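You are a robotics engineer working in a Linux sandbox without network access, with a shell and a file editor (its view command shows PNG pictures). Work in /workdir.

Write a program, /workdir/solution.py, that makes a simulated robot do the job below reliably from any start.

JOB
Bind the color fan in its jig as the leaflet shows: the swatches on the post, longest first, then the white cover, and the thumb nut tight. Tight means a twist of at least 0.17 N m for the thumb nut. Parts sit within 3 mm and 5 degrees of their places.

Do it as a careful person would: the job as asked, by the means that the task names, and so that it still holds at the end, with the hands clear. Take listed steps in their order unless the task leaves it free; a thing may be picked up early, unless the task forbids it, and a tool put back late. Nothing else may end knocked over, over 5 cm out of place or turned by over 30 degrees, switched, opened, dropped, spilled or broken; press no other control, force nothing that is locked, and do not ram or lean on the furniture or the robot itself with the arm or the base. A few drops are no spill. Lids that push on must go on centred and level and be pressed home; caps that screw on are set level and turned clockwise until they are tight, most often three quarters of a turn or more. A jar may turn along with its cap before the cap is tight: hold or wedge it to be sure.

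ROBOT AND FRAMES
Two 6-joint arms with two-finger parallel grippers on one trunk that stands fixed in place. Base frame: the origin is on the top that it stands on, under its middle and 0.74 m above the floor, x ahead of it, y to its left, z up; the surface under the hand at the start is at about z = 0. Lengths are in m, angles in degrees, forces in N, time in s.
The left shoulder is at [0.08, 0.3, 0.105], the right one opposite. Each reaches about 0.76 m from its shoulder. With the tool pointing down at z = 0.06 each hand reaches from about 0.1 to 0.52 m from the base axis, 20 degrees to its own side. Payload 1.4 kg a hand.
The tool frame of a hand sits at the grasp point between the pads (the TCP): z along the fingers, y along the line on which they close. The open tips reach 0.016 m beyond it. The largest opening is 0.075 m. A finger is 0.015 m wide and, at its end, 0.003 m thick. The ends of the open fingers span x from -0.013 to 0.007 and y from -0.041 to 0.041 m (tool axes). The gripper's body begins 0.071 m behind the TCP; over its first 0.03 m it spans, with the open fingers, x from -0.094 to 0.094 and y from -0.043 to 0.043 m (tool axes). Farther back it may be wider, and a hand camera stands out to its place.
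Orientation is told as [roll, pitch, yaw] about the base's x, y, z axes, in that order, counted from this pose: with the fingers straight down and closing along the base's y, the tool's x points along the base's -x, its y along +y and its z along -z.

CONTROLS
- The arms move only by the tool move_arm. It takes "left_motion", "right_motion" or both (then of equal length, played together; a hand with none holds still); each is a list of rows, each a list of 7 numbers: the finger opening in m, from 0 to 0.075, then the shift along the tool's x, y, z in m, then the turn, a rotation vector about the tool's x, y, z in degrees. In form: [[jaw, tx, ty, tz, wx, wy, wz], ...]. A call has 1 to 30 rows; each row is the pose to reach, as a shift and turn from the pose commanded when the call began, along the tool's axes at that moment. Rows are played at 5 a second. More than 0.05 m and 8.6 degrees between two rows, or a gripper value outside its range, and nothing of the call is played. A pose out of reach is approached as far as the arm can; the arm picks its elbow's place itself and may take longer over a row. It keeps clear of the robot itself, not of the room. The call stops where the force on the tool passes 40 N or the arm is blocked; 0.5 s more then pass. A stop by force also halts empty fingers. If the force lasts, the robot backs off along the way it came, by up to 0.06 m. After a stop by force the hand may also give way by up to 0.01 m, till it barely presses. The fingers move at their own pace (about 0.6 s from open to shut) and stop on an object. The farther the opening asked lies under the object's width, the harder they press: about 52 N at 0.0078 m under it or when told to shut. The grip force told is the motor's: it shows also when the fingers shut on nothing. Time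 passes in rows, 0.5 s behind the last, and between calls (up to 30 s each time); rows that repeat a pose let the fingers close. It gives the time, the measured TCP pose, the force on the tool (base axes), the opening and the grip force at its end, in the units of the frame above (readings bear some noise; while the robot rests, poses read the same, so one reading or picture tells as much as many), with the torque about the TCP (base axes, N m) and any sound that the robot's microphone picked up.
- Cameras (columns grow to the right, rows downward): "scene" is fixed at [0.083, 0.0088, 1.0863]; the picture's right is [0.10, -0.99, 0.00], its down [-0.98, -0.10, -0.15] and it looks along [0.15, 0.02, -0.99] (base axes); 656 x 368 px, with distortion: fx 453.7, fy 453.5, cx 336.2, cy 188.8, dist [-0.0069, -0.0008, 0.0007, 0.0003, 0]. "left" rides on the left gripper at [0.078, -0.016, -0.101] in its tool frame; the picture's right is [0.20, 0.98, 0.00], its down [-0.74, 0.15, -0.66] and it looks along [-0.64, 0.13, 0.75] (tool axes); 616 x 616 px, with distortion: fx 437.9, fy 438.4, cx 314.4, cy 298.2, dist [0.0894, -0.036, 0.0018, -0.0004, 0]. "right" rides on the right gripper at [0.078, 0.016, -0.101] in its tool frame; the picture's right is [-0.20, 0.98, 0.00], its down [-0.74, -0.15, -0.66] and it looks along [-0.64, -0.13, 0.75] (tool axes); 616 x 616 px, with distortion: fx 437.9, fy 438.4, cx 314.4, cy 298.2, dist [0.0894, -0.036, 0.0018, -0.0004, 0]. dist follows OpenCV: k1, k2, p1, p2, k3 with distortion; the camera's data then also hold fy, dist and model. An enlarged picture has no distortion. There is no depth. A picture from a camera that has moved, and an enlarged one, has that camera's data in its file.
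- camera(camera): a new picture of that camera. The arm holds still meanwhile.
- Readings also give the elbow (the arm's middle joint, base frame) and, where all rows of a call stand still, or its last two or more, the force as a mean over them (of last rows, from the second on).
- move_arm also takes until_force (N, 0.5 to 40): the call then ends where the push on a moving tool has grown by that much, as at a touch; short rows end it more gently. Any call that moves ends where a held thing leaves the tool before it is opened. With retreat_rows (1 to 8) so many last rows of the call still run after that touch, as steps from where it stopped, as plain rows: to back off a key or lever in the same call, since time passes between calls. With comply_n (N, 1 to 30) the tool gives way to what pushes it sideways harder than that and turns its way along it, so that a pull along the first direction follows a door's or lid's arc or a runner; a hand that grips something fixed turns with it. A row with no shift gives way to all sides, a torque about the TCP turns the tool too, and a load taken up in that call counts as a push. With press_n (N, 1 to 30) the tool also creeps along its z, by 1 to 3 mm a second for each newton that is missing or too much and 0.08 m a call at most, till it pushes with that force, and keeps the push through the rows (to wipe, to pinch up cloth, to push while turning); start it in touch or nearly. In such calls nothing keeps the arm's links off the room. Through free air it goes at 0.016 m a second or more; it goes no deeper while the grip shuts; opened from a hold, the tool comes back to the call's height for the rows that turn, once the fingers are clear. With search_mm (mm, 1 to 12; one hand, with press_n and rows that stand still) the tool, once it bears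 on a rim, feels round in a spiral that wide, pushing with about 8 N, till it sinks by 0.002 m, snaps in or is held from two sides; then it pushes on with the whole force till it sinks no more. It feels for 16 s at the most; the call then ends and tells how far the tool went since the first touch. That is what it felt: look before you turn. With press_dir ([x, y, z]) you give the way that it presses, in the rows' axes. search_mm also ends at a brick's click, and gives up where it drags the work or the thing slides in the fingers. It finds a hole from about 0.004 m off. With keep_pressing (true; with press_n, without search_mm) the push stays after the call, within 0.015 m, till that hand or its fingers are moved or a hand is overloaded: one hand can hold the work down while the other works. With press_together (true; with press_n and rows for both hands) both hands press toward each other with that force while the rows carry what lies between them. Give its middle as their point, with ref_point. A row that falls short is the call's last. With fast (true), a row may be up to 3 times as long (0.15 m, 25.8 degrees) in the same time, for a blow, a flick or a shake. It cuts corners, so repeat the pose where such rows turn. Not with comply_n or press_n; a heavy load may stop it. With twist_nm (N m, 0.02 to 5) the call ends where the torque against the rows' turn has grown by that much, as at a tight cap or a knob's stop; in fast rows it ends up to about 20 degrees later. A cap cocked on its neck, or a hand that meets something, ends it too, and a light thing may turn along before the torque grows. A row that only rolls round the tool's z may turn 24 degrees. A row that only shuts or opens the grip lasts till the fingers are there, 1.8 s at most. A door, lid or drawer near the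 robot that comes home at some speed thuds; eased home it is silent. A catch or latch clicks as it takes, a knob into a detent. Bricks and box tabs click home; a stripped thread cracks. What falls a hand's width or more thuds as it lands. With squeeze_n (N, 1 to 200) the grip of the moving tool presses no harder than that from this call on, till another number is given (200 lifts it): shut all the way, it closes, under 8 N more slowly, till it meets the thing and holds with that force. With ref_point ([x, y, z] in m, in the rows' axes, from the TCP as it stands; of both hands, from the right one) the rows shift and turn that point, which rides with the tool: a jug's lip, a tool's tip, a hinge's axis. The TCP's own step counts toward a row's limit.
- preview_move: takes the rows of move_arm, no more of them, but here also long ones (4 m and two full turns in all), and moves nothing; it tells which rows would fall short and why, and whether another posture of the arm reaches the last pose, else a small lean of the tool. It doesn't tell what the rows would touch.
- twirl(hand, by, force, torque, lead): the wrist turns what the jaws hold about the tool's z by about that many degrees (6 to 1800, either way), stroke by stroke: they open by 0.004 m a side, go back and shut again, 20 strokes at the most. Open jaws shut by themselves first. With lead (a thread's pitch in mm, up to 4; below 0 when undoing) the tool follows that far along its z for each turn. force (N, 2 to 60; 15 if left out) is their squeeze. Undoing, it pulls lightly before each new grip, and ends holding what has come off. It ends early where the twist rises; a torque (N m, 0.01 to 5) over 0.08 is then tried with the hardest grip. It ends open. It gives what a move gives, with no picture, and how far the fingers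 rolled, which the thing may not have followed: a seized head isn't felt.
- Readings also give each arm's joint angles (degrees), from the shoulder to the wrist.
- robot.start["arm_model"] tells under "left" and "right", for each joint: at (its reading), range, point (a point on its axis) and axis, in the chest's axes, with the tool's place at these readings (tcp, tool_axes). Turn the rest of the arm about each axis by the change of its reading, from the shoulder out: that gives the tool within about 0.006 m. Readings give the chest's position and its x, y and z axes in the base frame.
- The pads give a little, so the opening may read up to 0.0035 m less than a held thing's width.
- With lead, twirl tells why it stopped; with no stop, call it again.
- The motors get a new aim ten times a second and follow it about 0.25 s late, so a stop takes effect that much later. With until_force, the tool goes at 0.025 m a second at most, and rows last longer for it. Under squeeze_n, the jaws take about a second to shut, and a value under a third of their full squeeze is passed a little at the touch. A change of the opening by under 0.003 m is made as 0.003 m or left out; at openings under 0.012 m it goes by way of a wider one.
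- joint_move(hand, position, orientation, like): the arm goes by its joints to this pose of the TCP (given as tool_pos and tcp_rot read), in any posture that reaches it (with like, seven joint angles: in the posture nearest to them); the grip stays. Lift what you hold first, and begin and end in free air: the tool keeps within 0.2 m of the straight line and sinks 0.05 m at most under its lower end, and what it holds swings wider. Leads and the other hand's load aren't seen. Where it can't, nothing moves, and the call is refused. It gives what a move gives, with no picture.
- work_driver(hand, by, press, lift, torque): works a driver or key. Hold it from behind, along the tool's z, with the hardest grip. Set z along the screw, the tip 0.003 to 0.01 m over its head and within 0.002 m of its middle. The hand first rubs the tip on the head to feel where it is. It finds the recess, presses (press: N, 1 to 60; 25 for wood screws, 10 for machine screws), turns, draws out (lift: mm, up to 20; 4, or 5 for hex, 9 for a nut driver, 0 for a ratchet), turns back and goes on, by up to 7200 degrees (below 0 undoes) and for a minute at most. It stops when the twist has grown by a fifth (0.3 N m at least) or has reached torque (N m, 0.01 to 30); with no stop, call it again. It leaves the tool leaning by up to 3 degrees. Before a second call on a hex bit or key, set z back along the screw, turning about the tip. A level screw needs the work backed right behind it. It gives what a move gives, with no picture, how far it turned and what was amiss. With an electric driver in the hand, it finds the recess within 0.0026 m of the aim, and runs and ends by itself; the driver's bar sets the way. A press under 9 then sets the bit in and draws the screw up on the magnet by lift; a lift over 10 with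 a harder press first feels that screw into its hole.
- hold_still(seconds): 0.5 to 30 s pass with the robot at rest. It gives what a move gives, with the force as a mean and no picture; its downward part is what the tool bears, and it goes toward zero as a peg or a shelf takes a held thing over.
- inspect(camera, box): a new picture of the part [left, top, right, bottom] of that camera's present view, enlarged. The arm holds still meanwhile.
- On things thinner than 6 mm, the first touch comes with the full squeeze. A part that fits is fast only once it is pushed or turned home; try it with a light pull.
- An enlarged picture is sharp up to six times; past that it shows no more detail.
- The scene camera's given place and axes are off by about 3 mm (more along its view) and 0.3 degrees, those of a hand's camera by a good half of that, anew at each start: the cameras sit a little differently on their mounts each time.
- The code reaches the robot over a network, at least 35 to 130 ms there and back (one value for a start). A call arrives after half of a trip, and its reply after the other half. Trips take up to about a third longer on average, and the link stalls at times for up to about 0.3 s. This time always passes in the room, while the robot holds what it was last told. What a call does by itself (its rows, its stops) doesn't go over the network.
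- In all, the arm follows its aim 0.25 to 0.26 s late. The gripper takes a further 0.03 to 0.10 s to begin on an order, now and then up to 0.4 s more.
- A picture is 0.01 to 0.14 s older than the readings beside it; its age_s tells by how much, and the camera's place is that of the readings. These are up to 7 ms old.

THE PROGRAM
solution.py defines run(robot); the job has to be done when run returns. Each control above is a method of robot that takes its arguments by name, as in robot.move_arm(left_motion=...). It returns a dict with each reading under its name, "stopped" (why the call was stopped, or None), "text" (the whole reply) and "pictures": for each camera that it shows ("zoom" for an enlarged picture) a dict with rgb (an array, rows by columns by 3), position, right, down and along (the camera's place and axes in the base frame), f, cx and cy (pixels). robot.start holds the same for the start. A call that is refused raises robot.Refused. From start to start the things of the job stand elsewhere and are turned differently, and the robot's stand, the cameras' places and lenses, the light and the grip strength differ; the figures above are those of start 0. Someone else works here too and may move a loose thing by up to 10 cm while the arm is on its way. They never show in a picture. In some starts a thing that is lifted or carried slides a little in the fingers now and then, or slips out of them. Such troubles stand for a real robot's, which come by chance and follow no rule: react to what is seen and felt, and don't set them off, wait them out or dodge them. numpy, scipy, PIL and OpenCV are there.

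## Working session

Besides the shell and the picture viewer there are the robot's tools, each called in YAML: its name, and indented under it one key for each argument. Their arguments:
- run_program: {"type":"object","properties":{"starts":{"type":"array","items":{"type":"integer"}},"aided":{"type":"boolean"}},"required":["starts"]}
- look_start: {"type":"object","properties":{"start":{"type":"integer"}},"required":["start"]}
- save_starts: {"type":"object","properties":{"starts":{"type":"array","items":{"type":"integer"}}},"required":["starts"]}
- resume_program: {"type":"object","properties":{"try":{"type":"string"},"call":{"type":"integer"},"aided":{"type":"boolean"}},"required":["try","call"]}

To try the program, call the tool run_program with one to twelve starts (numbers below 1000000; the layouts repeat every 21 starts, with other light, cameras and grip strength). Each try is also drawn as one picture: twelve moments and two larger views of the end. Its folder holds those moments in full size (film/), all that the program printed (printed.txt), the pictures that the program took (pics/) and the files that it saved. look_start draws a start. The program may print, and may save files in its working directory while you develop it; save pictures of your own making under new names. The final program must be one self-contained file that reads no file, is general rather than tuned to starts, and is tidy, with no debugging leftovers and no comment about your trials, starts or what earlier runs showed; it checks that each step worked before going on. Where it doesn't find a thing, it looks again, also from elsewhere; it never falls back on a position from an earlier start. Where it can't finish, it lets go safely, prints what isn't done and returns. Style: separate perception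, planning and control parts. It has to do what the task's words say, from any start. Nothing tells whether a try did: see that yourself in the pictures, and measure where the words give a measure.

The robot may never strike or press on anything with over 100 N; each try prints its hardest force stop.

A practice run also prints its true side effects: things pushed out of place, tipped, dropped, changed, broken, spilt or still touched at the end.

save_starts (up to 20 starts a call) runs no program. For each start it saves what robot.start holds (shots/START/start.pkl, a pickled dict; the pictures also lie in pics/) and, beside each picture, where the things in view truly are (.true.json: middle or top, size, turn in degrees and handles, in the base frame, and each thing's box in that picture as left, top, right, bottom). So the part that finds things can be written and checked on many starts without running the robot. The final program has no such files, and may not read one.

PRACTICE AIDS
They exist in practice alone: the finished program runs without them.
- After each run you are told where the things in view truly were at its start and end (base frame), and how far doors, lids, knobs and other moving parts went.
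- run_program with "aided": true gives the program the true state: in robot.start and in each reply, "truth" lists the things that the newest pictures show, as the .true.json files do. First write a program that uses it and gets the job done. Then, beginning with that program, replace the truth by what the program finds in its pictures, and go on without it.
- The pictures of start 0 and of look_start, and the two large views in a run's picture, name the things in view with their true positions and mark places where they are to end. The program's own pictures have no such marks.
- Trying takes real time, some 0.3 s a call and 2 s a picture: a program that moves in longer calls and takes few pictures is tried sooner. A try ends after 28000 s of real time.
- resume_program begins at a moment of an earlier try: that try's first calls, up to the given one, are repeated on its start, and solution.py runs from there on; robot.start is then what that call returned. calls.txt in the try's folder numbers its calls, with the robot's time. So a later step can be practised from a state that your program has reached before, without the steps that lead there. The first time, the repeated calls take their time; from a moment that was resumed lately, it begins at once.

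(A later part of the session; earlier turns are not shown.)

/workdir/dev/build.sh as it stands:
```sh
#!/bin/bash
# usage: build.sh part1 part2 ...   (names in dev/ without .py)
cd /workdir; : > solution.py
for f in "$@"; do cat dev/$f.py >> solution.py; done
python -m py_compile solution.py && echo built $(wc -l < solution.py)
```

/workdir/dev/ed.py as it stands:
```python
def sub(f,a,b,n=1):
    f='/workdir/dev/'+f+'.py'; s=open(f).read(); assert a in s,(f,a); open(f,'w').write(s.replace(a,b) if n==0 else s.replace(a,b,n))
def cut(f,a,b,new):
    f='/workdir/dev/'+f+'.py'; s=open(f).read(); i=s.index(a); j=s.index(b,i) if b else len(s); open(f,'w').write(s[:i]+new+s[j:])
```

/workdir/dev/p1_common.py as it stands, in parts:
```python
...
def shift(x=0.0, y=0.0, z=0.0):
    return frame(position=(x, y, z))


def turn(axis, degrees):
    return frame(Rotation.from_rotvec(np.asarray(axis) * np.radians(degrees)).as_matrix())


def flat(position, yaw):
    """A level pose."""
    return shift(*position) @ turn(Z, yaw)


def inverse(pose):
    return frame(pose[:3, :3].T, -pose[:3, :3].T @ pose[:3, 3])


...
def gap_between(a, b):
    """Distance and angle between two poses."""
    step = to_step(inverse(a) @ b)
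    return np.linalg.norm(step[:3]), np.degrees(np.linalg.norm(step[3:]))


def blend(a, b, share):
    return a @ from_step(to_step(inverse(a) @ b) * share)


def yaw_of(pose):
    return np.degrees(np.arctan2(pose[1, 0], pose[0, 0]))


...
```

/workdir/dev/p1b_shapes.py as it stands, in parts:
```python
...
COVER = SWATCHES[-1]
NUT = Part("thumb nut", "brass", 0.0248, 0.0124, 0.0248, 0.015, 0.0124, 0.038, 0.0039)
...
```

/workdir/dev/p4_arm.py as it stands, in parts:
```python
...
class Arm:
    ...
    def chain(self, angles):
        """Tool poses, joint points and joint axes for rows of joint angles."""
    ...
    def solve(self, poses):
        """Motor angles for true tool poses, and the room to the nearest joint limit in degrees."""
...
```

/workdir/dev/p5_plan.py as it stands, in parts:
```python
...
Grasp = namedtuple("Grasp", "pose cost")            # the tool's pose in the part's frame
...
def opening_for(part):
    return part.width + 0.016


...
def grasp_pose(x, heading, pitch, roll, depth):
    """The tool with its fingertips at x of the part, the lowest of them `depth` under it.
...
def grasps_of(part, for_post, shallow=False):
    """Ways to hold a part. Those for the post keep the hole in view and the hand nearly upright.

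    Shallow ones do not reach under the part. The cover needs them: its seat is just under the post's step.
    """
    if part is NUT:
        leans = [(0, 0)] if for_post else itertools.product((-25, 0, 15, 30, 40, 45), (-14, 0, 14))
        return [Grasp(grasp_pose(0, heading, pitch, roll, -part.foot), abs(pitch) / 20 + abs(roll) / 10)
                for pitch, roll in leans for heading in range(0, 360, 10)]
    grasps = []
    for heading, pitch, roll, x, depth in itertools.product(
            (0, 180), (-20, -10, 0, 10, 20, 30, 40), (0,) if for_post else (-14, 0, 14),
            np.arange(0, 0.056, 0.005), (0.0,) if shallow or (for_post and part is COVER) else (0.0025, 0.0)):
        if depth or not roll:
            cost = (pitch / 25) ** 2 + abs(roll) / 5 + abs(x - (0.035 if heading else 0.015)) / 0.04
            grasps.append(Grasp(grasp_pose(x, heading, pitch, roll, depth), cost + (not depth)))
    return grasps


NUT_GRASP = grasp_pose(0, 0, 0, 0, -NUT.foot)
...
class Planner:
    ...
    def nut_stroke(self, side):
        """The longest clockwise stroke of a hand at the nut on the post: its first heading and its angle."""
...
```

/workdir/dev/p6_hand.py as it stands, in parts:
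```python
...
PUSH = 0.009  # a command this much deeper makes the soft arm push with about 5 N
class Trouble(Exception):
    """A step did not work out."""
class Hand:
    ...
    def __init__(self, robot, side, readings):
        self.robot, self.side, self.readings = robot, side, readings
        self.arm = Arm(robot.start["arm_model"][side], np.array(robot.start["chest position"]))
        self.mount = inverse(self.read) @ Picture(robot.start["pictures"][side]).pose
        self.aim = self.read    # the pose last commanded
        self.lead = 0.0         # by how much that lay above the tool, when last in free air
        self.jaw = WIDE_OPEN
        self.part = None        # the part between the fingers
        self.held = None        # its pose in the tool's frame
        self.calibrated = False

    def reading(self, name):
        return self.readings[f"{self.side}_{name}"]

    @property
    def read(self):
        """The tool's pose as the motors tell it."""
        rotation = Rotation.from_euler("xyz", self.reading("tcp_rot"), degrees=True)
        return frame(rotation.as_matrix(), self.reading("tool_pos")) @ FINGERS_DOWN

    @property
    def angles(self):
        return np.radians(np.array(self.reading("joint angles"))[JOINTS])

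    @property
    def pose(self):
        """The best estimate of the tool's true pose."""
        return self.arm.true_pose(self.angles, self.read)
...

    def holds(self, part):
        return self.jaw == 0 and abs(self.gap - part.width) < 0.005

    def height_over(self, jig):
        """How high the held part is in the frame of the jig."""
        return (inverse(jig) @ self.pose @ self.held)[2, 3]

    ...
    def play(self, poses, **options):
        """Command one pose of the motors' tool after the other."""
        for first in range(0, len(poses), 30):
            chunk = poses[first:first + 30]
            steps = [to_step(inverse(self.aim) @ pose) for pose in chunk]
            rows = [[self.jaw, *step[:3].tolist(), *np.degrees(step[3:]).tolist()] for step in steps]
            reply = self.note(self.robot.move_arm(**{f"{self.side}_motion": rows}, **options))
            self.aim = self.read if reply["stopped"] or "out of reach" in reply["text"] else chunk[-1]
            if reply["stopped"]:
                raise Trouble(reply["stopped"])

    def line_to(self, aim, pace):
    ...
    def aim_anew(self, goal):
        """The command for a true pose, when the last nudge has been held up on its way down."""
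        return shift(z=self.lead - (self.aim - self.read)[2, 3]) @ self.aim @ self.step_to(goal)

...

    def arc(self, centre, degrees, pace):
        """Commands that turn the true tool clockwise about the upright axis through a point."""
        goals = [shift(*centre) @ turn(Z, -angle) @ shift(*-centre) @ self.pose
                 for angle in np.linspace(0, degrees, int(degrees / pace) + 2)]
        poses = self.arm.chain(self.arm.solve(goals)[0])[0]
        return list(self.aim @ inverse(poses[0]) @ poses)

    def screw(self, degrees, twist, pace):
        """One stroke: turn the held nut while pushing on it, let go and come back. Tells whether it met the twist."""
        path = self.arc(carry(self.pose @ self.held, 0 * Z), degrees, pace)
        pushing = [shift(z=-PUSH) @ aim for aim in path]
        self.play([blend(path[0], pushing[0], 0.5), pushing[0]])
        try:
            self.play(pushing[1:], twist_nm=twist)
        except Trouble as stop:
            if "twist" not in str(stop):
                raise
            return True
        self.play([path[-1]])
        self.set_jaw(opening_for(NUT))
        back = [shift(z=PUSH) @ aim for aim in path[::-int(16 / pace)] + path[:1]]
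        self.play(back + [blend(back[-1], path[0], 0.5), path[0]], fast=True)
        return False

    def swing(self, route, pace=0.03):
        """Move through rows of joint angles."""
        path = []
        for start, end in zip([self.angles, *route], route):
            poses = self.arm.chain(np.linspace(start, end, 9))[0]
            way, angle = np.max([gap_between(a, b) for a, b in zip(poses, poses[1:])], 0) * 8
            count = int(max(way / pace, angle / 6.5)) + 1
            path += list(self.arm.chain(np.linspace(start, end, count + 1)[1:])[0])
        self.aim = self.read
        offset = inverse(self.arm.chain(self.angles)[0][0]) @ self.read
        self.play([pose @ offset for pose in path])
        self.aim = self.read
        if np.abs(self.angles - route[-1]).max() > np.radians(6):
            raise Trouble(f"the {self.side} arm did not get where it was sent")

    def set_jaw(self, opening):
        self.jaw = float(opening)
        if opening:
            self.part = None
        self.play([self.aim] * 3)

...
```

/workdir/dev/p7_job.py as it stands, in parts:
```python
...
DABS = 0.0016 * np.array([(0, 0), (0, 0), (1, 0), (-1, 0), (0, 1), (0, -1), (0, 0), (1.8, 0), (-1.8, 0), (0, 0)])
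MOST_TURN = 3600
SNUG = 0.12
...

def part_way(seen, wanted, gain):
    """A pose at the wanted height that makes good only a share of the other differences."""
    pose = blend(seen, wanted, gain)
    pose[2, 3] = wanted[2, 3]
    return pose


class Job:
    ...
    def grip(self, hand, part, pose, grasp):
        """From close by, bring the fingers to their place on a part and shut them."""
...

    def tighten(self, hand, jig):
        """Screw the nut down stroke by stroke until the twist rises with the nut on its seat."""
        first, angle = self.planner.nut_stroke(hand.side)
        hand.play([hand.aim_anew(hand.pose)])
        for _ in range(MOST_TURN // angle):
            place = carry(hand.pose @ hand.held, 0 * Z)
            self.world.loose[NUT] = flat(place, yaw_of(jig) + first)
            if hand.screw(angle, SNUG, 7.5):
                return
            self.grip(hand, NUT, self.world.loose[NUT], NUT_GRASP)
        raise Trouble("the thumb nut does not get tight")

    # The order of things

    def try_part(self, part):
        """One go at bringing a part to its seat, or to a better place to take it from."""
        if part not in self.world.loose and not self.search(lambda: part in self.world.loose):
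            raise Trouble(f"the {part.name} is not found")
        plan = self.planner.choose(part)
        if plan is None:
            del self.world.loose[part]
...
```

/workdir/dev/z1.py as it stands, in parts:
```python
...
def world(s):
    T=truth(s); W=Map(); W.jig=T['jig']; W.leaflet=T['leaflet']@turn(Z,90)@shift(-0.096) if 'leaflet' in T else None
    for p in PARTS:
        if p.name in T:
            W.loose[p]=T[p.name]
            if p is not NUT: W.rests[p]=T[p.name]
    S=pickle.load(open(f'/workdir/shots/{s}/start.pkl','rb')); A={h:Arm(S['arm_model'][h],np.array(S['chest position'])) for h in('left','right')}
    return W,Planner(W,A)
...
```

```bash
cd /workdir/dev; cat > /tmp/ed5.py <<'E'
exec(open('/workdir/dev/ed.py').read())
cut('p5_plan','    grasps = []\n    for heading, pitch','        if depth or not roll:','''    pitches = np.arange(-20, 41, 10) if for_post else (-40, -35, *range(-30, 41, 10))
    places = np.arange(0 if for_post else -0.010, 0.056, 0.005)
    depths = (0.0,) if shallow or (for_post and part is COVER) else (0.0025, 0.0)
    grasps = []
    for heading, pitch, roll, x, depth in itertools.product(
            (0, 180), pitches, (0,) if for_post else (-14, 0, 14), places, depths):
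''')
sub('p5_plan','''        if depth or not roll:
            cost = (pitch / 25) ** 2 + abs(roll) / 5 + abs(x - (0.035 if heading else 0.015)) / 0.04
            grasps.append(Grasp(grasp_pose(x, heading, pitch, roll, depth), cost + (not depth)))
''','''        if depth or not roll:
            cost = (pitch / 25) ** 2 + abs(roll) / 5 + abs(x - (0.035 if heading else 0.015)) / 0.04
            grasps.append(Grasp(grasp_pose(x, heading, pitch, roll, depth), cost + (not depth)))
''')
cut('p6_hand','    def screw(','    def swing(','''    def screw(self, degrees, twist):
        """One stroke: push on the held nut and turn it, let go, and come back. Tells whether it met the twist."""
        path = self.arc(degrees, 7.5)
        self.play([shift(z=-share * PUSH) @ path[0] for share in (0.5, 1)])
        met = self.play([shift(z=-PUSH) @ aim for aim in path[1:]], twist_nm=twist)
        if met:
            done = np.argmin([gap_between(aim, self.aim)[1] for aim in path])
            path = [shift(z=PUSH / 3) @ aim for aim in path[:done + 1]]
        else:
            self.free_twists.append(self.twist)
            self.play([path[-1]])
        self.set_jaw(opening_for(NUT))
        back = [shift(z=PUSH) @ aim for aim in path[::-2] + path[:1]]
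        self.play(back + [blend(back[-1], path[0], 0.5), path[0]], fast=True)
        return met

    def strain(self, twist):
        """Turn the held nut on in small steps, up to this twist beyond the friction. Gives the twist reached."""
        friction = max(0.08, np.median(self.free_twists)) if len(self.free_twists) > 2 else 0.12
        reached = []
        for aim in self.arc(90, 4)[1:]:
            self.play([shift(z=-PUSH / 2) @ aim] * 3)
            reached.append(self.twist - friction)
            if reached[-1] > twist or reached[-1] < max(reached) - 0.12:  # or the fingers slip
                break
        return max(reached)

''')
cut('p6_hand','    def arc(','        poses = self.arm.chain(self.arm.solve(goals)','''    def arc(self, degrees, pace):
        """Commands that turn the held nut clockwise about its upright axis, beginning with the present one."""
        centre = shift(*(self.pose @ self.held)[:3, 3])
        goals = [centre @ turn(Z, -angle) @ inverse(centre) @ self.pose
                 for angle in np.linspace(0, degrees, int(degrees / pace) + 2)]
''')
sub('p6_hand','''        """Command one pose of the motors' tool after the other."""''','''        """Command one pose of the motors' tool after the other. Tells whether a twist has ended that."""''')
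sub('p6_hand','''            if reply["stopped"]:
                raise Trouble(reply["stopped"])
''','''            if reply["stopped"] and "twist_nm" in options and "torque grew" in reply["stopped"]:
                return True
            if reply["stopped"]:
                raise Trouble(reply["stopped"])
        return False
''')
sub('p6_hand','''        self.calibrated = False
''','''        self.free_twists = []   # the twists read while the nut ran freely
        self.calibrated = False
''')
sub('p6_hand','''    def holds(self, part):''','''    @property
    def twist(self):
        """The torque against a clockwise turn, friction included."""
        return self.reading("wrist_torque")[2]

    def holds(self, part):''')
cut('p7_job','    def tighten(self, hand, jig):','    # The order of things','''    def tighten(self, hand, jig):
        """Screw the nut down stroke by stroke until it bears on the cover, then pull it tight."""
        first, angle = self.planner.nut_stroke(hand.side)
        hand.play([hand.aim_anew(hand.pose)])
        for _ in range(MOST_TURN // angle):
            nut = self.world.loose[NUT] = flat((hand.pose @ hand.held)[:3, 3], yaw_of(jig) + first)
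            snug = hand.screw(angle, SNUG)
            self.grip(hand, NUT, nut, NUT_GRASP)
            if snug and hand.height_over(jig) < NUT.seat + 0.002 and hand.strain(TIGHT + 0.08) > TIGHT:
                hand.set_jaw(opening_for(NUT))
                return
        raise Trouble("the thumb nut does not get tight")

''')
cut('p7_job','MOST_TURN = 3600','\n\ndef part_way','''MOST_TURN = 3600    # the nut needs about six turns
SNUG = 0.12         # N m; at this twist the nut has come to bear
TIGHT = 0.24        # N m; the job asks for 0.17
''')
E
python /tmp/ed5.py;  python z1.py $(seq 0 19) > /tmp/z3.txt; diff <(sed 's/ [0-9]*s$//' /tmp/z2.txt) <(sed 's/ [0-9]*s$//' /tmp/z3.txt) | grep '^>' | cut -c1-300; for s in 0 3 19; do grep -v "follow\|step\|^left\|^right\|^chest\|^clock" /workdir/runs/020_start$s/log.txt | grep -v "post \[.*" | cut -c1-130 | sed 's/ br .*//' | sed '/PLAN thumb/,$d' ; done
```

```text
>  2 | r x 20 h-180 p -0 | l x 15 h  0 p 10 | l x 10 h  0 p 10 | r x 35 h-180 p -0 | l x 25 h  0 p 10 | r x-10 h-180 p-30 -> (0.23 -0.18 -89) r x 35 h-180 p -0 d-0.0 | r x 0 h 80 p -0 d-3.9
>  5 | r x 15 h  0 p 10 | r x 10 h  0 p -0 | r x 40 h-180 p 10 | r x 50 h-180 p-35 -> (0.32 -0.24 -45) r x 15 h  0 p -0 d-0.0 | r x 35 h-180 p -0 | r x 20 h  0 p -0 d-0.0 | r x 0 h 110 p 45 d-3.9 -> (0.32 -0.03 -170) r x 0 h-110 p -0 d-3.9
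>  9 | r x 15 h  0 p -0 | r x 50 h-180 p -0 | r x 45 h  0 p-30 -> (0.23 -0.12 -45) r x 35 h-180 p -0 d-0.0 | r x 0 h  0 p 20 | r x 35 h-180 p -0 | r x 20 h  0 p -0 d-0.0 | r x 0 h  0 p -0 d-3.9
/workdir/runs/020_start0
overview 10 pics jig (313 -31 0.0 y-90.0 l0.0) leaflet (504 -32 0.0 y-2.4 l0.0) red(445 -317 12.0 y-95.0 l0.0) orange(327 180 12.0
#12 PLAN red swatch right x20 h-180 p-0 r0 d2.5 
 calibrated right p0 0.96 en 77/77 pi 27/32 po 67/73 si 88/88 [ -3.70   5.61   0.20 | -2.11  0.65  0.26]
 locate p1 (441 -316 9.5 y-95.2 l1.7) 1.00 en 21/21 ho 24/24 si 94/94
 held [-18.78   0.07  12.56 depth 3.4 p6 0.98 en 18/18 ho 23/24 si 22/22
 #37 nudged [ -0.70  -0.11  40.36 |  0.10  0.12  0.02] lag [ 0.3 -0.5  1.4]
 #38 nudged [  0.32   0.99  36.05 |  0.30  0.22 -0.08] lag [ 1.3 -1.1  6.4]
 #39 dabbed [  0.48  -0.23  36.12 | -0.19 -0.18  0.02] lag [ 0.8 -1.4  6.7]
 #40 wriggled [  0.06  -0.55  36.27 | -0.09 -0.08  0.12] lag [ 0.4 -1.2  5.7]
 #41 dabbed [ -0.42   0.22  31.47 | -0.09 -0.08  0.02] lag [ 0.9 -0.8  1.9]
 #42 nudged [ -0.47   0.09  18.31 | -0.10  0.02  0.02] lag [ 1.  -0.4  2.8]
 SEATED True red swatch [  0.27   0.58   0.02 |  0.01 -0.22 -0.18] p10 0.91 en 17/21 ho 17/24 si 95/96 t=59
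#46 PLAN orange swatch left x15 h0 p10 r0 d2.5 
 calibrated left p11 1.00 en 99/100 pi 31/31 po 27/27 si 148/148 [ 12.41  -2.23   1.41 | -0.63 -3.91  0.73]
 locate p12 (330 185 14.6 y-81.0 l0.5) 1.00 en 42/42 ho 24/24 si 152/152
 held [ 13.11  -0.19  11.82 depth 2.9 p17 0.98
 #71 nudged [  0.40  -0.41  47.68 | -0.36  0.51 -0.24] lag [ 0.1 -0.6 -1.5]
 #73 nudged [ -0.47   0.48  39.49 | -0.20  0.32  0.04] lag [ 0.5 -0.3 -2.1]
 #74 nudged [ -0.29   0.65  31.39 |  0.18 -0.28  0.03] lag [ 0.9  0.  -1.5]
 #75 nudged [  0.17   0.52  23.46 |  0.27 -0.38 -0.04] lag [ 1.1 -0.2  1.1]
 SEATED True orange swatch [  0.40   0.33   0.59 | -0.37  0.11 -0.22] p21 0.94 en 35/42 ho 17/24 si 152/152 t=105
#79 PLAN yellow swatch right x40 h-180 p10 r0 d2.5 
Trying again: there is no clear way for the right arm.
#82 PLAN yellow swatch left x10 h0 p10 r0 d2.5 
 locate p22 (195 155 14.3 y-81.0 l0.5) 0.99 en 39/42 ho 24/24 si 138/138
 held [  9.79   0.01  13.51 depth 1.7 p27 1.00
 #104 nudged [ -0.28   0.02  37.08 | -0.10  0.15 -0.23] lag [ 0.4 -0.7 -0.9]
 #105 nudged [ -0.35  -0.10  31.97 | -0.00  0.05 -0.31] lag [ 0.3 -0.4  0.1]
 #106 nudged [  0.36  -0.48  25.97 | -0.09  0.05 -0.23] lag [-0.2 -0.8  2.3]
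 SEATED True yellow swatch [  0.35  -0.13   0.70 |  0.03  0.07 -0.25] p31 0.96 en 40/42 ho 18/24 si 138/138 t=149
#110 PLAN green swatch right x35 h-180 p-0 r0 d2.5 
 locate p32 (507 -344 9.6 y-95.4 l1.3) 1.00 en 21/21 ho 24/24 si 110/110
 held [-34.74   0.13  12.67 depth 3.4 p37 1.00 en 18/18 ho 24/24 si 23/23
 #133 nudged [  0.07  -0.34  38.72 | -0.14 -0.23 -0.10] lag [-0.9  0.1 -1.5]
 #134 nudged [ -0.46   0.37  35.97 |  0.05 -0.03 -0.20] lag [-0.5  0.5  3.5]
 #135 dabbed [ -0.57   0.13  35.98 | -0.15  0.14  0.31] lag [-0.2  0.8  3.4]
 #136 wriggled [ -0.42   0.21  36.01 |  0.24  0.45  0.12] lag [-0.1  0.9  2.3]
 #137 dabbed [  0.53  -0.28  31.51 | -0.34 -0.24  0.00] lag [-0.4  0.3 -0.7]
 #138 nudged [  0.01  -0.56  30.09 | -0.24 -0.14  0.01] lag [-0.8  0.5  0.1]
 SEATED True green swatch [  0.18   0.59   0.02 | -0.07 -0.37 -0.66] p41 0.77 en 21/21 ho 21/24 si 79/113 t=201
#142 PLAN blue swatch right x35 h-180 p10 r0 d2.5 
 locate p42 (261 152 18.9 y-81.0 l0.5) 1.00 en 21/21 ho 24/24 si 101/101
 held [-34.21  -0.07  21.13 depth 1.9 p47 1.00 en 19/19 ho 24/24 si 30/30
 #163 nudged [ -0.11  -0.75  40.70 |  0.10  0.37  0.19] lag [-0.5  1.2  2.6]
 #164 nudged [ -0.42  -0.73  36.26 | -0.19 -0.03  0.23] lag [-0.6  1.8  8. ]
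 #165 dabbed [ -0.61   0.58  36.30 |  0.20  0.38 -0.13] lag [0.1 2.2 7.6]
 #166 wriggled [ -1.50  -0.09  36.39 |  0.00  0.28 -0.10] lag [-0.1  3.5  6.9]
 #167 dabbed [ -0.17  -0.86  36.24 |  0.01  0.19 -0.10] lag [-0.9  3.2  7.8]
 #168 wriggled [  0.17   0.11  36.31 | -0.19  0.07  0.04] lag [-0.3  3.   7. ]
 #169 dabbed [  0.54  -0.38  32.68 | -0.38 -0.24  0.17] lag [-0.6  2.7  4.5]
 SEATED True blue swatch [  0.96  -0.22   0.41 |  0.55 -0.55  0.08] p51 0.95 en 23/27 ho 20/24 si 109/109 t=241
#173 PLAN white cover right x35 h-180 p-0 r0 d-0.0 
 locate p52 (372 -347 11.7 y-95.3 l2.0) 0.98 en 39/42 ho 24/24 si 96/96
 held [-34.82   0.05  14.80 depth 0.7 p57 0.97 en 16/18 ho 24/24 si 25/25
 #194 nudged [ -0.49  -0.10  39.72 | -0.00 -0.32  0.02] lag [-0.4  0.   2.4]
 #195 nudged [  0.38   0.08  35.10 | -0.01  0.07  0.03] lag [-0.3 -0.6  6.3]
 SEATED True white cover [  0.47   0.20  -0.03 |  0.37 -0.71  0.13] p61 0.89 en 35/42 ho 13/24 si 96/96 t=269
/workdir/runs/020_start3
overview 14 pics jig (271 -19 0.0 y-90.0 l0.0) leaflet (462 -0 0.0 y12.9 l0.0) red(400 -309 12.0 y-115.0 l0.0) orange(284 241 12.0
#16 PLAN red swatch right x20 h-180 p-0 r0 d2.5 
 calibrated right p0 0.97 en 77/77 pi 23/26 po 57/61 si 73/73 [ 19.90   0.91   0.15 | -2.04 -1.47 -2.97]
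 locate p1 (404 -309 10.0 y-115.1 l1.7) 1.00 en 21/21 ho 24/24 si 96/96
 held [-19.56  -0.03  12.21 depth 3.8 p6 1.00 en 19/19 ho 24/24 si 20/20
 #41 nudged [  0.58  -0.50  39.58 |  0.01 -0.25  0.01] lag [-0.6 -1.   1.5]
 #42 nudged [ -0.69  -1.40  29.77 | -0.08  0.04  0.33] lag [-1.7 -0.2  0.3]
 #43 nudged [  0.23  -0.06  19.03 |  0.02  0.33  0.14] lag [-1.2 -0.8  1.4]
 SEATED True red swatch [  0.62  -0.57   1.10 |  1.40 -2.28 -0.05] p10 0.85 en 18/21 ho 13/24 si 89/96 t=56
#47 PLAN orange swatch left x15 h0 p10 r0 d2.5 
 calibrated left p11 1.00 en 95/95 pi 31/31 po 27/27 si 147/147 [  5.01  -4.24   0.20 | -1.66 -0.46  2.36]
 locate p12 (282 240 12.6 y-81.8 l0.8) 1.00 en 41/42 ho 24/24 si 152/152
 held [ 13.75  -0.16  11.25 depth 3.4 p17 0.98
 #74 nudged [ -0.55  -0.30  40.10 |  0.11 -0.07  0.10] lag [-1.2  1.6  3.1]
 #75 nudged [ -0.37  -0.20  36.30 |  0.11 -0.06  0.10] lag [-1.2  1.8  8.4]
 #76 dabbed [ -0.00   0.43  36.18 |  0.01  0.04 -0.21] lag [-0.7  1.6  8.3]
 #77 wriggled [  0.04   0.50  36.27 |  0.22 -0.24 -0.28] lag [-0.5  1.6  7.4]
 #78 dabbed [  0.34  -0.03  30.70 |  0.00  0.23  0.09] lag [-0.6  1.2  2.8]
 #79 nudged [ -0.28  -0.14  22.91 |  0.00  0.23  0.09] lag [-0.6  1.6  4.3]
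 SEATED True orange swatch [ -0.04  -0.01   0.44 | -0.14  0.05 -0.05] p21 0.94 en 36/42 ho 17/24 si 151/152 t=114
#83 PLAN yellow swatch left x55 h0 p-10 r0 d2.5 (170 60 0.0 y-90.0 l0.0)
 locate p22 (150 213 13.8 y-82.1 l0.3) 1.00 en 22/22 ho 24/24 si 135/135
 held [ 53.30  -0.05  24.07 depth 2.3 p27 1.00 ho 11/11 si 44/44
#104 PLAN yellow swatch right x35 h-180 p-0 r0 d-0.0 
Trying again: there is no clear way for the left arm.
#104 PLAN yellow swatch left x15 h0 p10 r0 d-0.0 
 locate p28 (172 60 1.5 y-90.1 l0.5) 0.97 en 36/42 ho 24/24 si 138/138
 held [ 14.54   0.17  15.20 depth -0.8 p34 0.98
 #127 nudged [ -0.16   0.18  45.40 | -0.20 -0.04 -0.34] lag [0.9 0.7 5.8]
 #129 dabbed [  0.98  -0.14  40.69 | -0.07 -0.11  0.29] lag [ 0.6 -0.4  1. ]
 #130 nudged [ -0.44   0.03  36.37 | -0.16 -0.21  0.27] lag [0.7 0.4 6.5]
 #131 dabbed [  0.25  -0.14  36.45 |  0.12  0.00 -0.08] lag [0.4 0.  6.4]
 #132 wriggled [ -0.01   0.26  36.56 |  0.42 -0.18 -0.13] lag [0.6 0.2 5.6]
 #133 dabbed [ -0.08   0.57  36.36 |  0.11  0.10 -0.08] lag [1.1 0.2 6.4]
 #134 wriggled [  0.07   0.52  36.53 |  0.23 -0.18 -0.16] lag [1.3 0.1 5.6]
 #135 dabbed [ -0.14  -0.43  32.16 |  0.01  0.20 -0.09] lag [0.7 0.2 2.2]
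 #136 nudged [  0.34  -0.55  22.75 |  0.02  0.11 -0.09] lag [ 0.4 -0.3  2.9]
 SEATED True yellow swatch [ -0.29   0.07   0.39 |  0.27  0.03 -0.00] p39 0.95 en 38/42 ho 17/24 si 138/138 t=190
#140 PLAN green swatch right x35 h-180 p10 r0 d2.5 
 locate p40 (458 -354 9.8 y-115.0 l1.2) 1.00 en 21/21 ho 24/24 si 106/106
 held [-34.82   0.09  18.95 depth 4.0 p46 1.00 en 18/18 ho 24/24 si 28/28
 #166 nudged [  0.35  -0.56  40.87 |  0.26  0.10  0.17] lag [ 0.5 -0.4  3.6]
 #167 nudged [  0.32  -0.11  35.79 |  0.08  0.29  0.11] lag [ 0.7 -0.6  8.2]
 #168 dabbed [ -0.01  -0.52  35.91 | -0.14 -0.09  0.13] lag [ 0.5 -0.4  8.7]
 #169 wriggled [ -0.50   0.13  31.05 | -0.25 -0.29  0.13] lag [0.9 0.2 2.9]
 SEATED True green swatch [ -0.01   0.18   0.35 |  0.06 -0.09 -0.03] p50 0.75 en 19/21 ho 20/24 si 75/108 t=242
#173 PLAN blue swatch left x25 h0 p10 r0 d2.5 
 locate p51 (217 209 11.4 y-81.9 l0.2) 1.00 en 42/42 ho 24/24 si 110/110
 held [ 23.97  -0.13  10.53 depth 2.4 p56 0.96 en 18/21 ho 24/24 si 31/31
 #196 nudged [  0.68  -1.11  44.38 |  0.04  0.29 -0.14] lag [-1.1 -1.4  4.9]
 #198 dabbed [  1.78  -0.32  45.78 |  0.27 -0.18 -0.28] lag [-1.3 -2.8  6.4]
 #200 dabbed [  0.08  -0.01  42.55 |  0.06 -0.10  0.17] lag [-1.1 -2.5  3.1]
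 #201 nudged [ -0.57  -0.06  33.47 |  0.06 -0.10  0.17] lag [-1.1 -1.8  5.6]
 SEATED True blue swatch [ -0.86  -0.12   0.95 |  0.65  0.22  0.23] p62 0.91 en 40/42 ho 15/24 si 105/110 t=288
#205 PLAN white cover right x35 h-180 p-0 r0 d-0.0 
 locate p63 (328 -312 11.6 y-115.1 l1.4) 0.98 en 39/42 ho 24/24 si 96/96
 held [-34.71   0.14  15.45 depth 0.2 p68 0.99 en 17/18 ho 24/24 si 25/25
 #228 nudged [ -2.19  -0.10  46.31 |  0.14  0.13  0.19] lag [0.2 3.8 6.8]
 #230 dabbed [  1.17  -0.45  41.10 | -0.07 -0.13  0.20] lag [-0.   2.2  1.8]
 #231 nudged [  0.23  -0.57  34.88 |  0.02 -0.03  0.31] lag [-0.1  2.5  5.7]
 SEATED True white cover [ -0.08   0.08   0.26 |  0.22 -0.69  0.06] p73 0.87 en 35/42 ho 10/24 si 96/96 t=332
/workdir/runs/020_start19
overview 14 pics jig (320 -79 0.0 y-90.0 l0.0) leaflet (502 -101 0.0 y14.2 l0.0) red(322 -364 12.0 y-71.0 l0.0) orange(322 180 12.
#16 PLAN red swatch right x0 h-180 p-10 r0 d2.5 
 calibrated right p0 0.97 en 77/77 pi 30/32 po 65/71 si 85/85 [  1.59   2.49  -0.38 | -1.66 -0.88  3.32]
 locate p1 (319 -366 11.6 y-71.2 l0.6) 1.00 en 21/21 ho 24/24 si 75/75
 held [  1.38   0.00  13.41 depth 3.8 p7 1.00 en 17/17 ho 24/24 si 23/23
 #43 nudged [ -1.08   0.13  46.26 |  0.20  0.17 -0.30] lag [0.7 3.9 6.7]
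 #45 dabbed [ -1.35   0.43  46.80 |  0.23  0.06  0.15] lag [1.2 5.  7.2]
 #47 dabbed [  0.93  -1.28  46.47 |  0.16 -0.01  0.25] lag [-0.   3.8  6.9]
 #49 dabbed [  0.30  -0.53  41.18 | -0.32 -0.04 -0.10] lag [-0.   4.8  1.7]
 #50 nudged [  0.89   0.81  37.24 |  0.05  0.17 -0.22] lag [1.  4.1 7.9]
 #51 dabbed [  0.83  -0.15  36.79 | -0.23 -0.14 -0.08] lag [0.6 3.7 7.5]
 #52 wriggled [  0.76  -0.29  36.92 | -0.02 -0.23  0.05] lag [0.4 3.4 6.6]
 #53 dabbed [ -0.60   0.13  36.92 |  0.16 -0.02  0.09] lag [0.6 4.3 7.6]
 #54 wriggled [  0.74   1.03  37.13 |  0.16 -0.12 -0.02] lag [1.6 3.4 6.8]
 #55 dabbed [ -0.33  -0.78  30.42 |  0.07 -0.11  0.17] lag [0.4 4.  1.1]
 #56 nudged [  0.52  -0.15  19.59 | -0.12 -0.23 -0.07] lag [0.7 3.4 2.9]
 SEATED True red swatch [  1.00  -0.47   2.12 |  1.16 -0.82 -0.10] p14 0.97 en 20/21 ho 22/24 si 73/74 t=77
#60 PLAN orange swatch left x5 h0 p10 r0 d2.5 
 calibrated left p15 1.00 en 130/130 pi 32/32 po 25/25 si 150/150 [ 11.59  -0.25   4.42 |  3.39 -1.60  2.52]
 locate p16 (320 183 13.6 y-95.5 l0.4) 1.00 en 41/42 ho 24/24 si 152/152
 held [  3.38  -0.01  12.60 depth 3.8 p21 0.92
 #87 nudged [ -0.22   0.52  45.88 |  0.50 -0.13  0.35] lag [0.3 2.3 4.6]
 #89 dabbed [  2.15  -0.29  46.53 |  0.10 -0.38 -0.26] lag [-0.1  0.5  5.3]
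 #91 dabbed [ -0.35  -0.48  41.20 | -0.33  0.40 -0.27] lag [-0.4  1.3 -0.2]
 #92 nudged [ -0.28   0.20  36.91 |  0.10 -0.27 -0.19] lag [-0.   1.7  5.7]
 #93 dabbed [ -0.19   0.38  37.03 | -0.00 -0.06  0.19] lag [0.2 1.9 5.8]
 #94 wriggled [  0.50  -0.31  37.01 |  0.10 -0.16  0.11] lag [-0.2  1.4  4.8]
 #95 dabbed [  0.59   0.13  37.11 | -0.01  0.04  0.09] lag [-0.1  1.1  5.9]
 #96 wriggled [  0.84  -1.04  37.13 |  0.09  0.04 -0.00] lag [-1.2  0.6  4.9]
 #97 dabbed [  0.24  -0.15  32.65 | -0.12  0.23  0.06] lag [-0.9  0.7  1.4]
 #98 nudged [ -0.31  -0.76  23.00 | -0.22  0.43  0.14] lag [-1.6  1.1  2.5]
 SEATED True orange swatch [ -0.02   0.62   0.55 | -0.08  0.10 -0.26] p27 0.94 en 36/42 ho 17/24 si 152/152 t=146
#102 PLAN yellow swatch left x10 h0 p10 r0 d2.5 
 locate p28 (184 187 12.9 y-95.4 l0.4) 0.99 en 39/42 ho 24/24 si 138/138
 held [  8.73   0.09  13.23 depth 2.2 p33 0.99
 #123 nudged [  0.43   0.10  43.88 |  0.10  0.20  0.33] lag [-0.   0.3  1.2]
 #125 dabbed [ -0.65  -0.57  42.25 |  0.22 -0.11 -0.05] lag [-0.6  1.2 -0.4]
 #126 nudged [  0.02   0.20  36.26 |  0.33 -0.30 -0.04] lag [-0.3  1.1  4.9]
 #127 dabbed [ -0.20   0.46  36.21 |  0.23 -0.20  0.05] lag [0.  1.4 4.8]
 #128 wriggled [ -0.22   0.65  36.14 |  0.12 -0.01  0.02] lag [0.5 1.6 3.7]
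 #129 dabbed [  0.20  -0.14  36.02 |  0.13 -0.11 -0.07] lag [0.  1.5 4.6]
 #130 wriggled [  0.00   0.38  36.13 |  0.01 -0.01 -0.09] lag [0.4 1.6 3.7]
 #131 dabbed [  0.45  -0.16  36.09 |  0.01  0.18 -0.09] lag [0.1 1.2 4.6]
 #132 wriggled [  0.32  -0.03  36.22 |  0.12 -0.12 -0.07] lag [0.1 1.2 3.9]
 #133 dabbed [  0.68  -0.36  36.06 | -0.09  0.18 -0.01] lag [-0.3  0.8  4.6]
 #134 wriggled [ -0.74   0.04  28.87 | -0.39  0.46  0.03] lag [ 0.1  1.6 -3.7]
 #135 nudged [ -0.05  -0.16  26.91 | -0.19  0.17  0.08] lag [-0.1  1.5 -0.9]
 SEATED True yellow swatch [  0.26  -0.24   0.30 |  0.13 -0.02 -0.18] p38 0.95 en 40/42 ho 16/24 si 138/138 t=205
#139 PLAN green swatch right x35 h0 p-10 r0 d2.5 
 locate p39 (388 -362 10.0 y-71.0 l1.4) 1.00 en 42/42 ho 24/24 si 124/124
 held [ 33.93   0.02  19.23 depth 3.8 p44 0.98 en 0/1 ho 24/24 si 36/36
 #162 nudged [ -2.58  -0.70  46.15 |  0.09  0.74  0.25] lag [-0.5  4.2  7.3]
 #164 dabbed [ -0.41  -0.99  46.38 | -0.39  0.27  0.16] lag [-1.1  4.1  8. ]
 #166 dabbed [  0.97   0.51  46.44 |  0.42  0.02 -0.10] lag [-0.5  3.4  8.1]
 #168 dabbed [  2.24  -0.15  46.40 |  0.03 -0.03  0.00] lag [-0.7  2.8  8. ]
 #170 dabbed [ -1.36   0.88  41.01 | -0.31 -0.26 -0.02] lag [0.5 3.6 2.9]
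 #171 nudged [ -0.43   0.07  30.93 | -0.21 -0.24 -0.14] lag [0.1 3.5 2.9]
 SEATED True green swatch [ -0.96  -0.08   0.66 |  0.05  0.12  0.19] p52 0.89 en 37/42 ho 11/24 si 122/124 t=255
#175 PLAN blue swatch right x35 h-180 p10 r0 d2.5 
 locate p53 (252 167 17.5 y-95.5 l0.3) 1.00 en 21/21 ho 24/24 si 97/97
 held [-34.86   0.01  19.69 depth 3.2 p58 1.00 en 19/19 ho 24/24 si 28/28
 #196 nudged [  0.46   1.08  39.35 | -0.08  0.17 -0.09] lag [ 1.6 -0.1  0.9]
 #197 nudged [  0.34   0.08  35.86 |  0.01  0.17 -0.01] lag [ 1.3 -0.3  5.7]
 #198 dabbed [  0.17  -0.19  35.77 | -0.18  0.07  0.02] lag [ 1.2 -0.2  5.7]
 #199 wriggled [  0.06  -0.19  33.90 | -0.08 -0.01 -0.10] lag [ 1.1 -0.2  2.9]
 SEATED True blue swatch [  0.65   0.05   0.23 |  0.54 -0.25 -0.23] p62 0.95 en 22/24 ho 18/24 si 108/108 t=294
#203 PLAN white cover right x25 h0 p-20 r0 d-0.0 
 locate p63 (265 -418 12.1 y-70.8 l1.4) 1.00 en 42/42 ho 24/24 si 96/96
 held [ 23.01  -0.03  26.16 depth 0.3 p71 0.99 en 9/10 ho 24/24 si 34/34
 #231 nudged [ -2.50  -0.39  46.90 |  0.47  0.46  0.18] lag [-0.4  6.6  4.5]
 #233 dabbed [  0.15  -0.57  41.60 | -0.40 -0.31  0.19] lag [-0.5  5.9 -0.1]
 #234 nudged [ -0.21  -0.02  35.15 | -0.13 -0.10  0.20] lag [-0.2  6.2  4.1]
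 #235 dabbed [ -0.19   0.56  35.23 | -0.15  0.39  0.03] lag [0.5 6.3 3.9]
 #236 wriggled [ -1.32  -0.28  35.50 |  0.22  0.71  0.20] lag [0.1 7.4 3.1]
 #237 dabbed [  0.09  -0.16  35.02 |  0.06 -0.01  0.24] lag [0.2 7.  4.1]
 SEATED True white cover [  0.67   0.46   0.74 | -0.31  0.36 -0.03] p76 0.96 en 41/42 ho 19/24 si 95/96 t=344
```

```bash
cd /workdir; ls dev runs 2>/dev/null; cat dev/b.sh; wc -l dev/p*.py
```

```text
dev:
b.sh
build.sh
cal1.pkl
dbg.py
e1.py
e10.py
e2.py
e3.py
e4.py
e5.py
e6.py
e7.py
e8.py
e9.py
ed.py
kin.py
mont.py
n1.py
n2.py
n3.py
n4.py
n5.py
n6.py
n7.py
p1_common.py
p1b_shapes.py
p2_fit.py
p3_outline.py
p3b_map.py
p4_arm.py
p5_plan.py
p6_hand.py
p7_job.py
reach.py
rect.py
trace.py
v.py
w1.py
w2.py
x1.py
x2.py
x3.py
x4.py
x5.py
x6.py
x7.py
x8.py
xbase.py
y1.py
y10.py
y2.py
y3.py
y4.py
y5.py
y6.py
y7.py
y8.py
y9.py
z1.py
z2.py
z3.py
zoomlog.py

runs:
002_start1
003_start5
004_start0
005_start0
005_start12
005_start2
006_start0
006_start1
006_start2
006_start3
006_start4
006_start5
006_start6
006_start7
006_start8
006_start9
007_start10
007_start11
007_start12
007_start13
007_start14
007_start15
007_start16
007_start17
007_start18
007_start19
008_start0
009_start0
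010_start0
011_start0
012_start0
013_start0
014_start0
015_start0
015_start19
015_start3
015_start5
016_start0
016_start19
017_start0
017_start19
017_start3
017_start5
018_start2
018_start4
019_start0
019_start2
019_start4
020_start0
020_start19
020_start2
020_start3
020_start4
021_start2
#!/bin/bash
/workdir/dev/build.sh p1_common p1b_shapes p2_fit p3_outline p3b_map p4_arm p5_plan p6_hand p7_job "$@"
   99 dev/p1_common.py
   81 dev/p1b_shapes.py
  178 dev/p2_fit.py
  317 dev/p3_outline.py
  177 dev/p3b_map.py
  126 dev/p4_arm.py
  292 dev/p5_plan.py
  199 dev/p6_hand.py
  337 dev/p7_job.py
 1806 total
```

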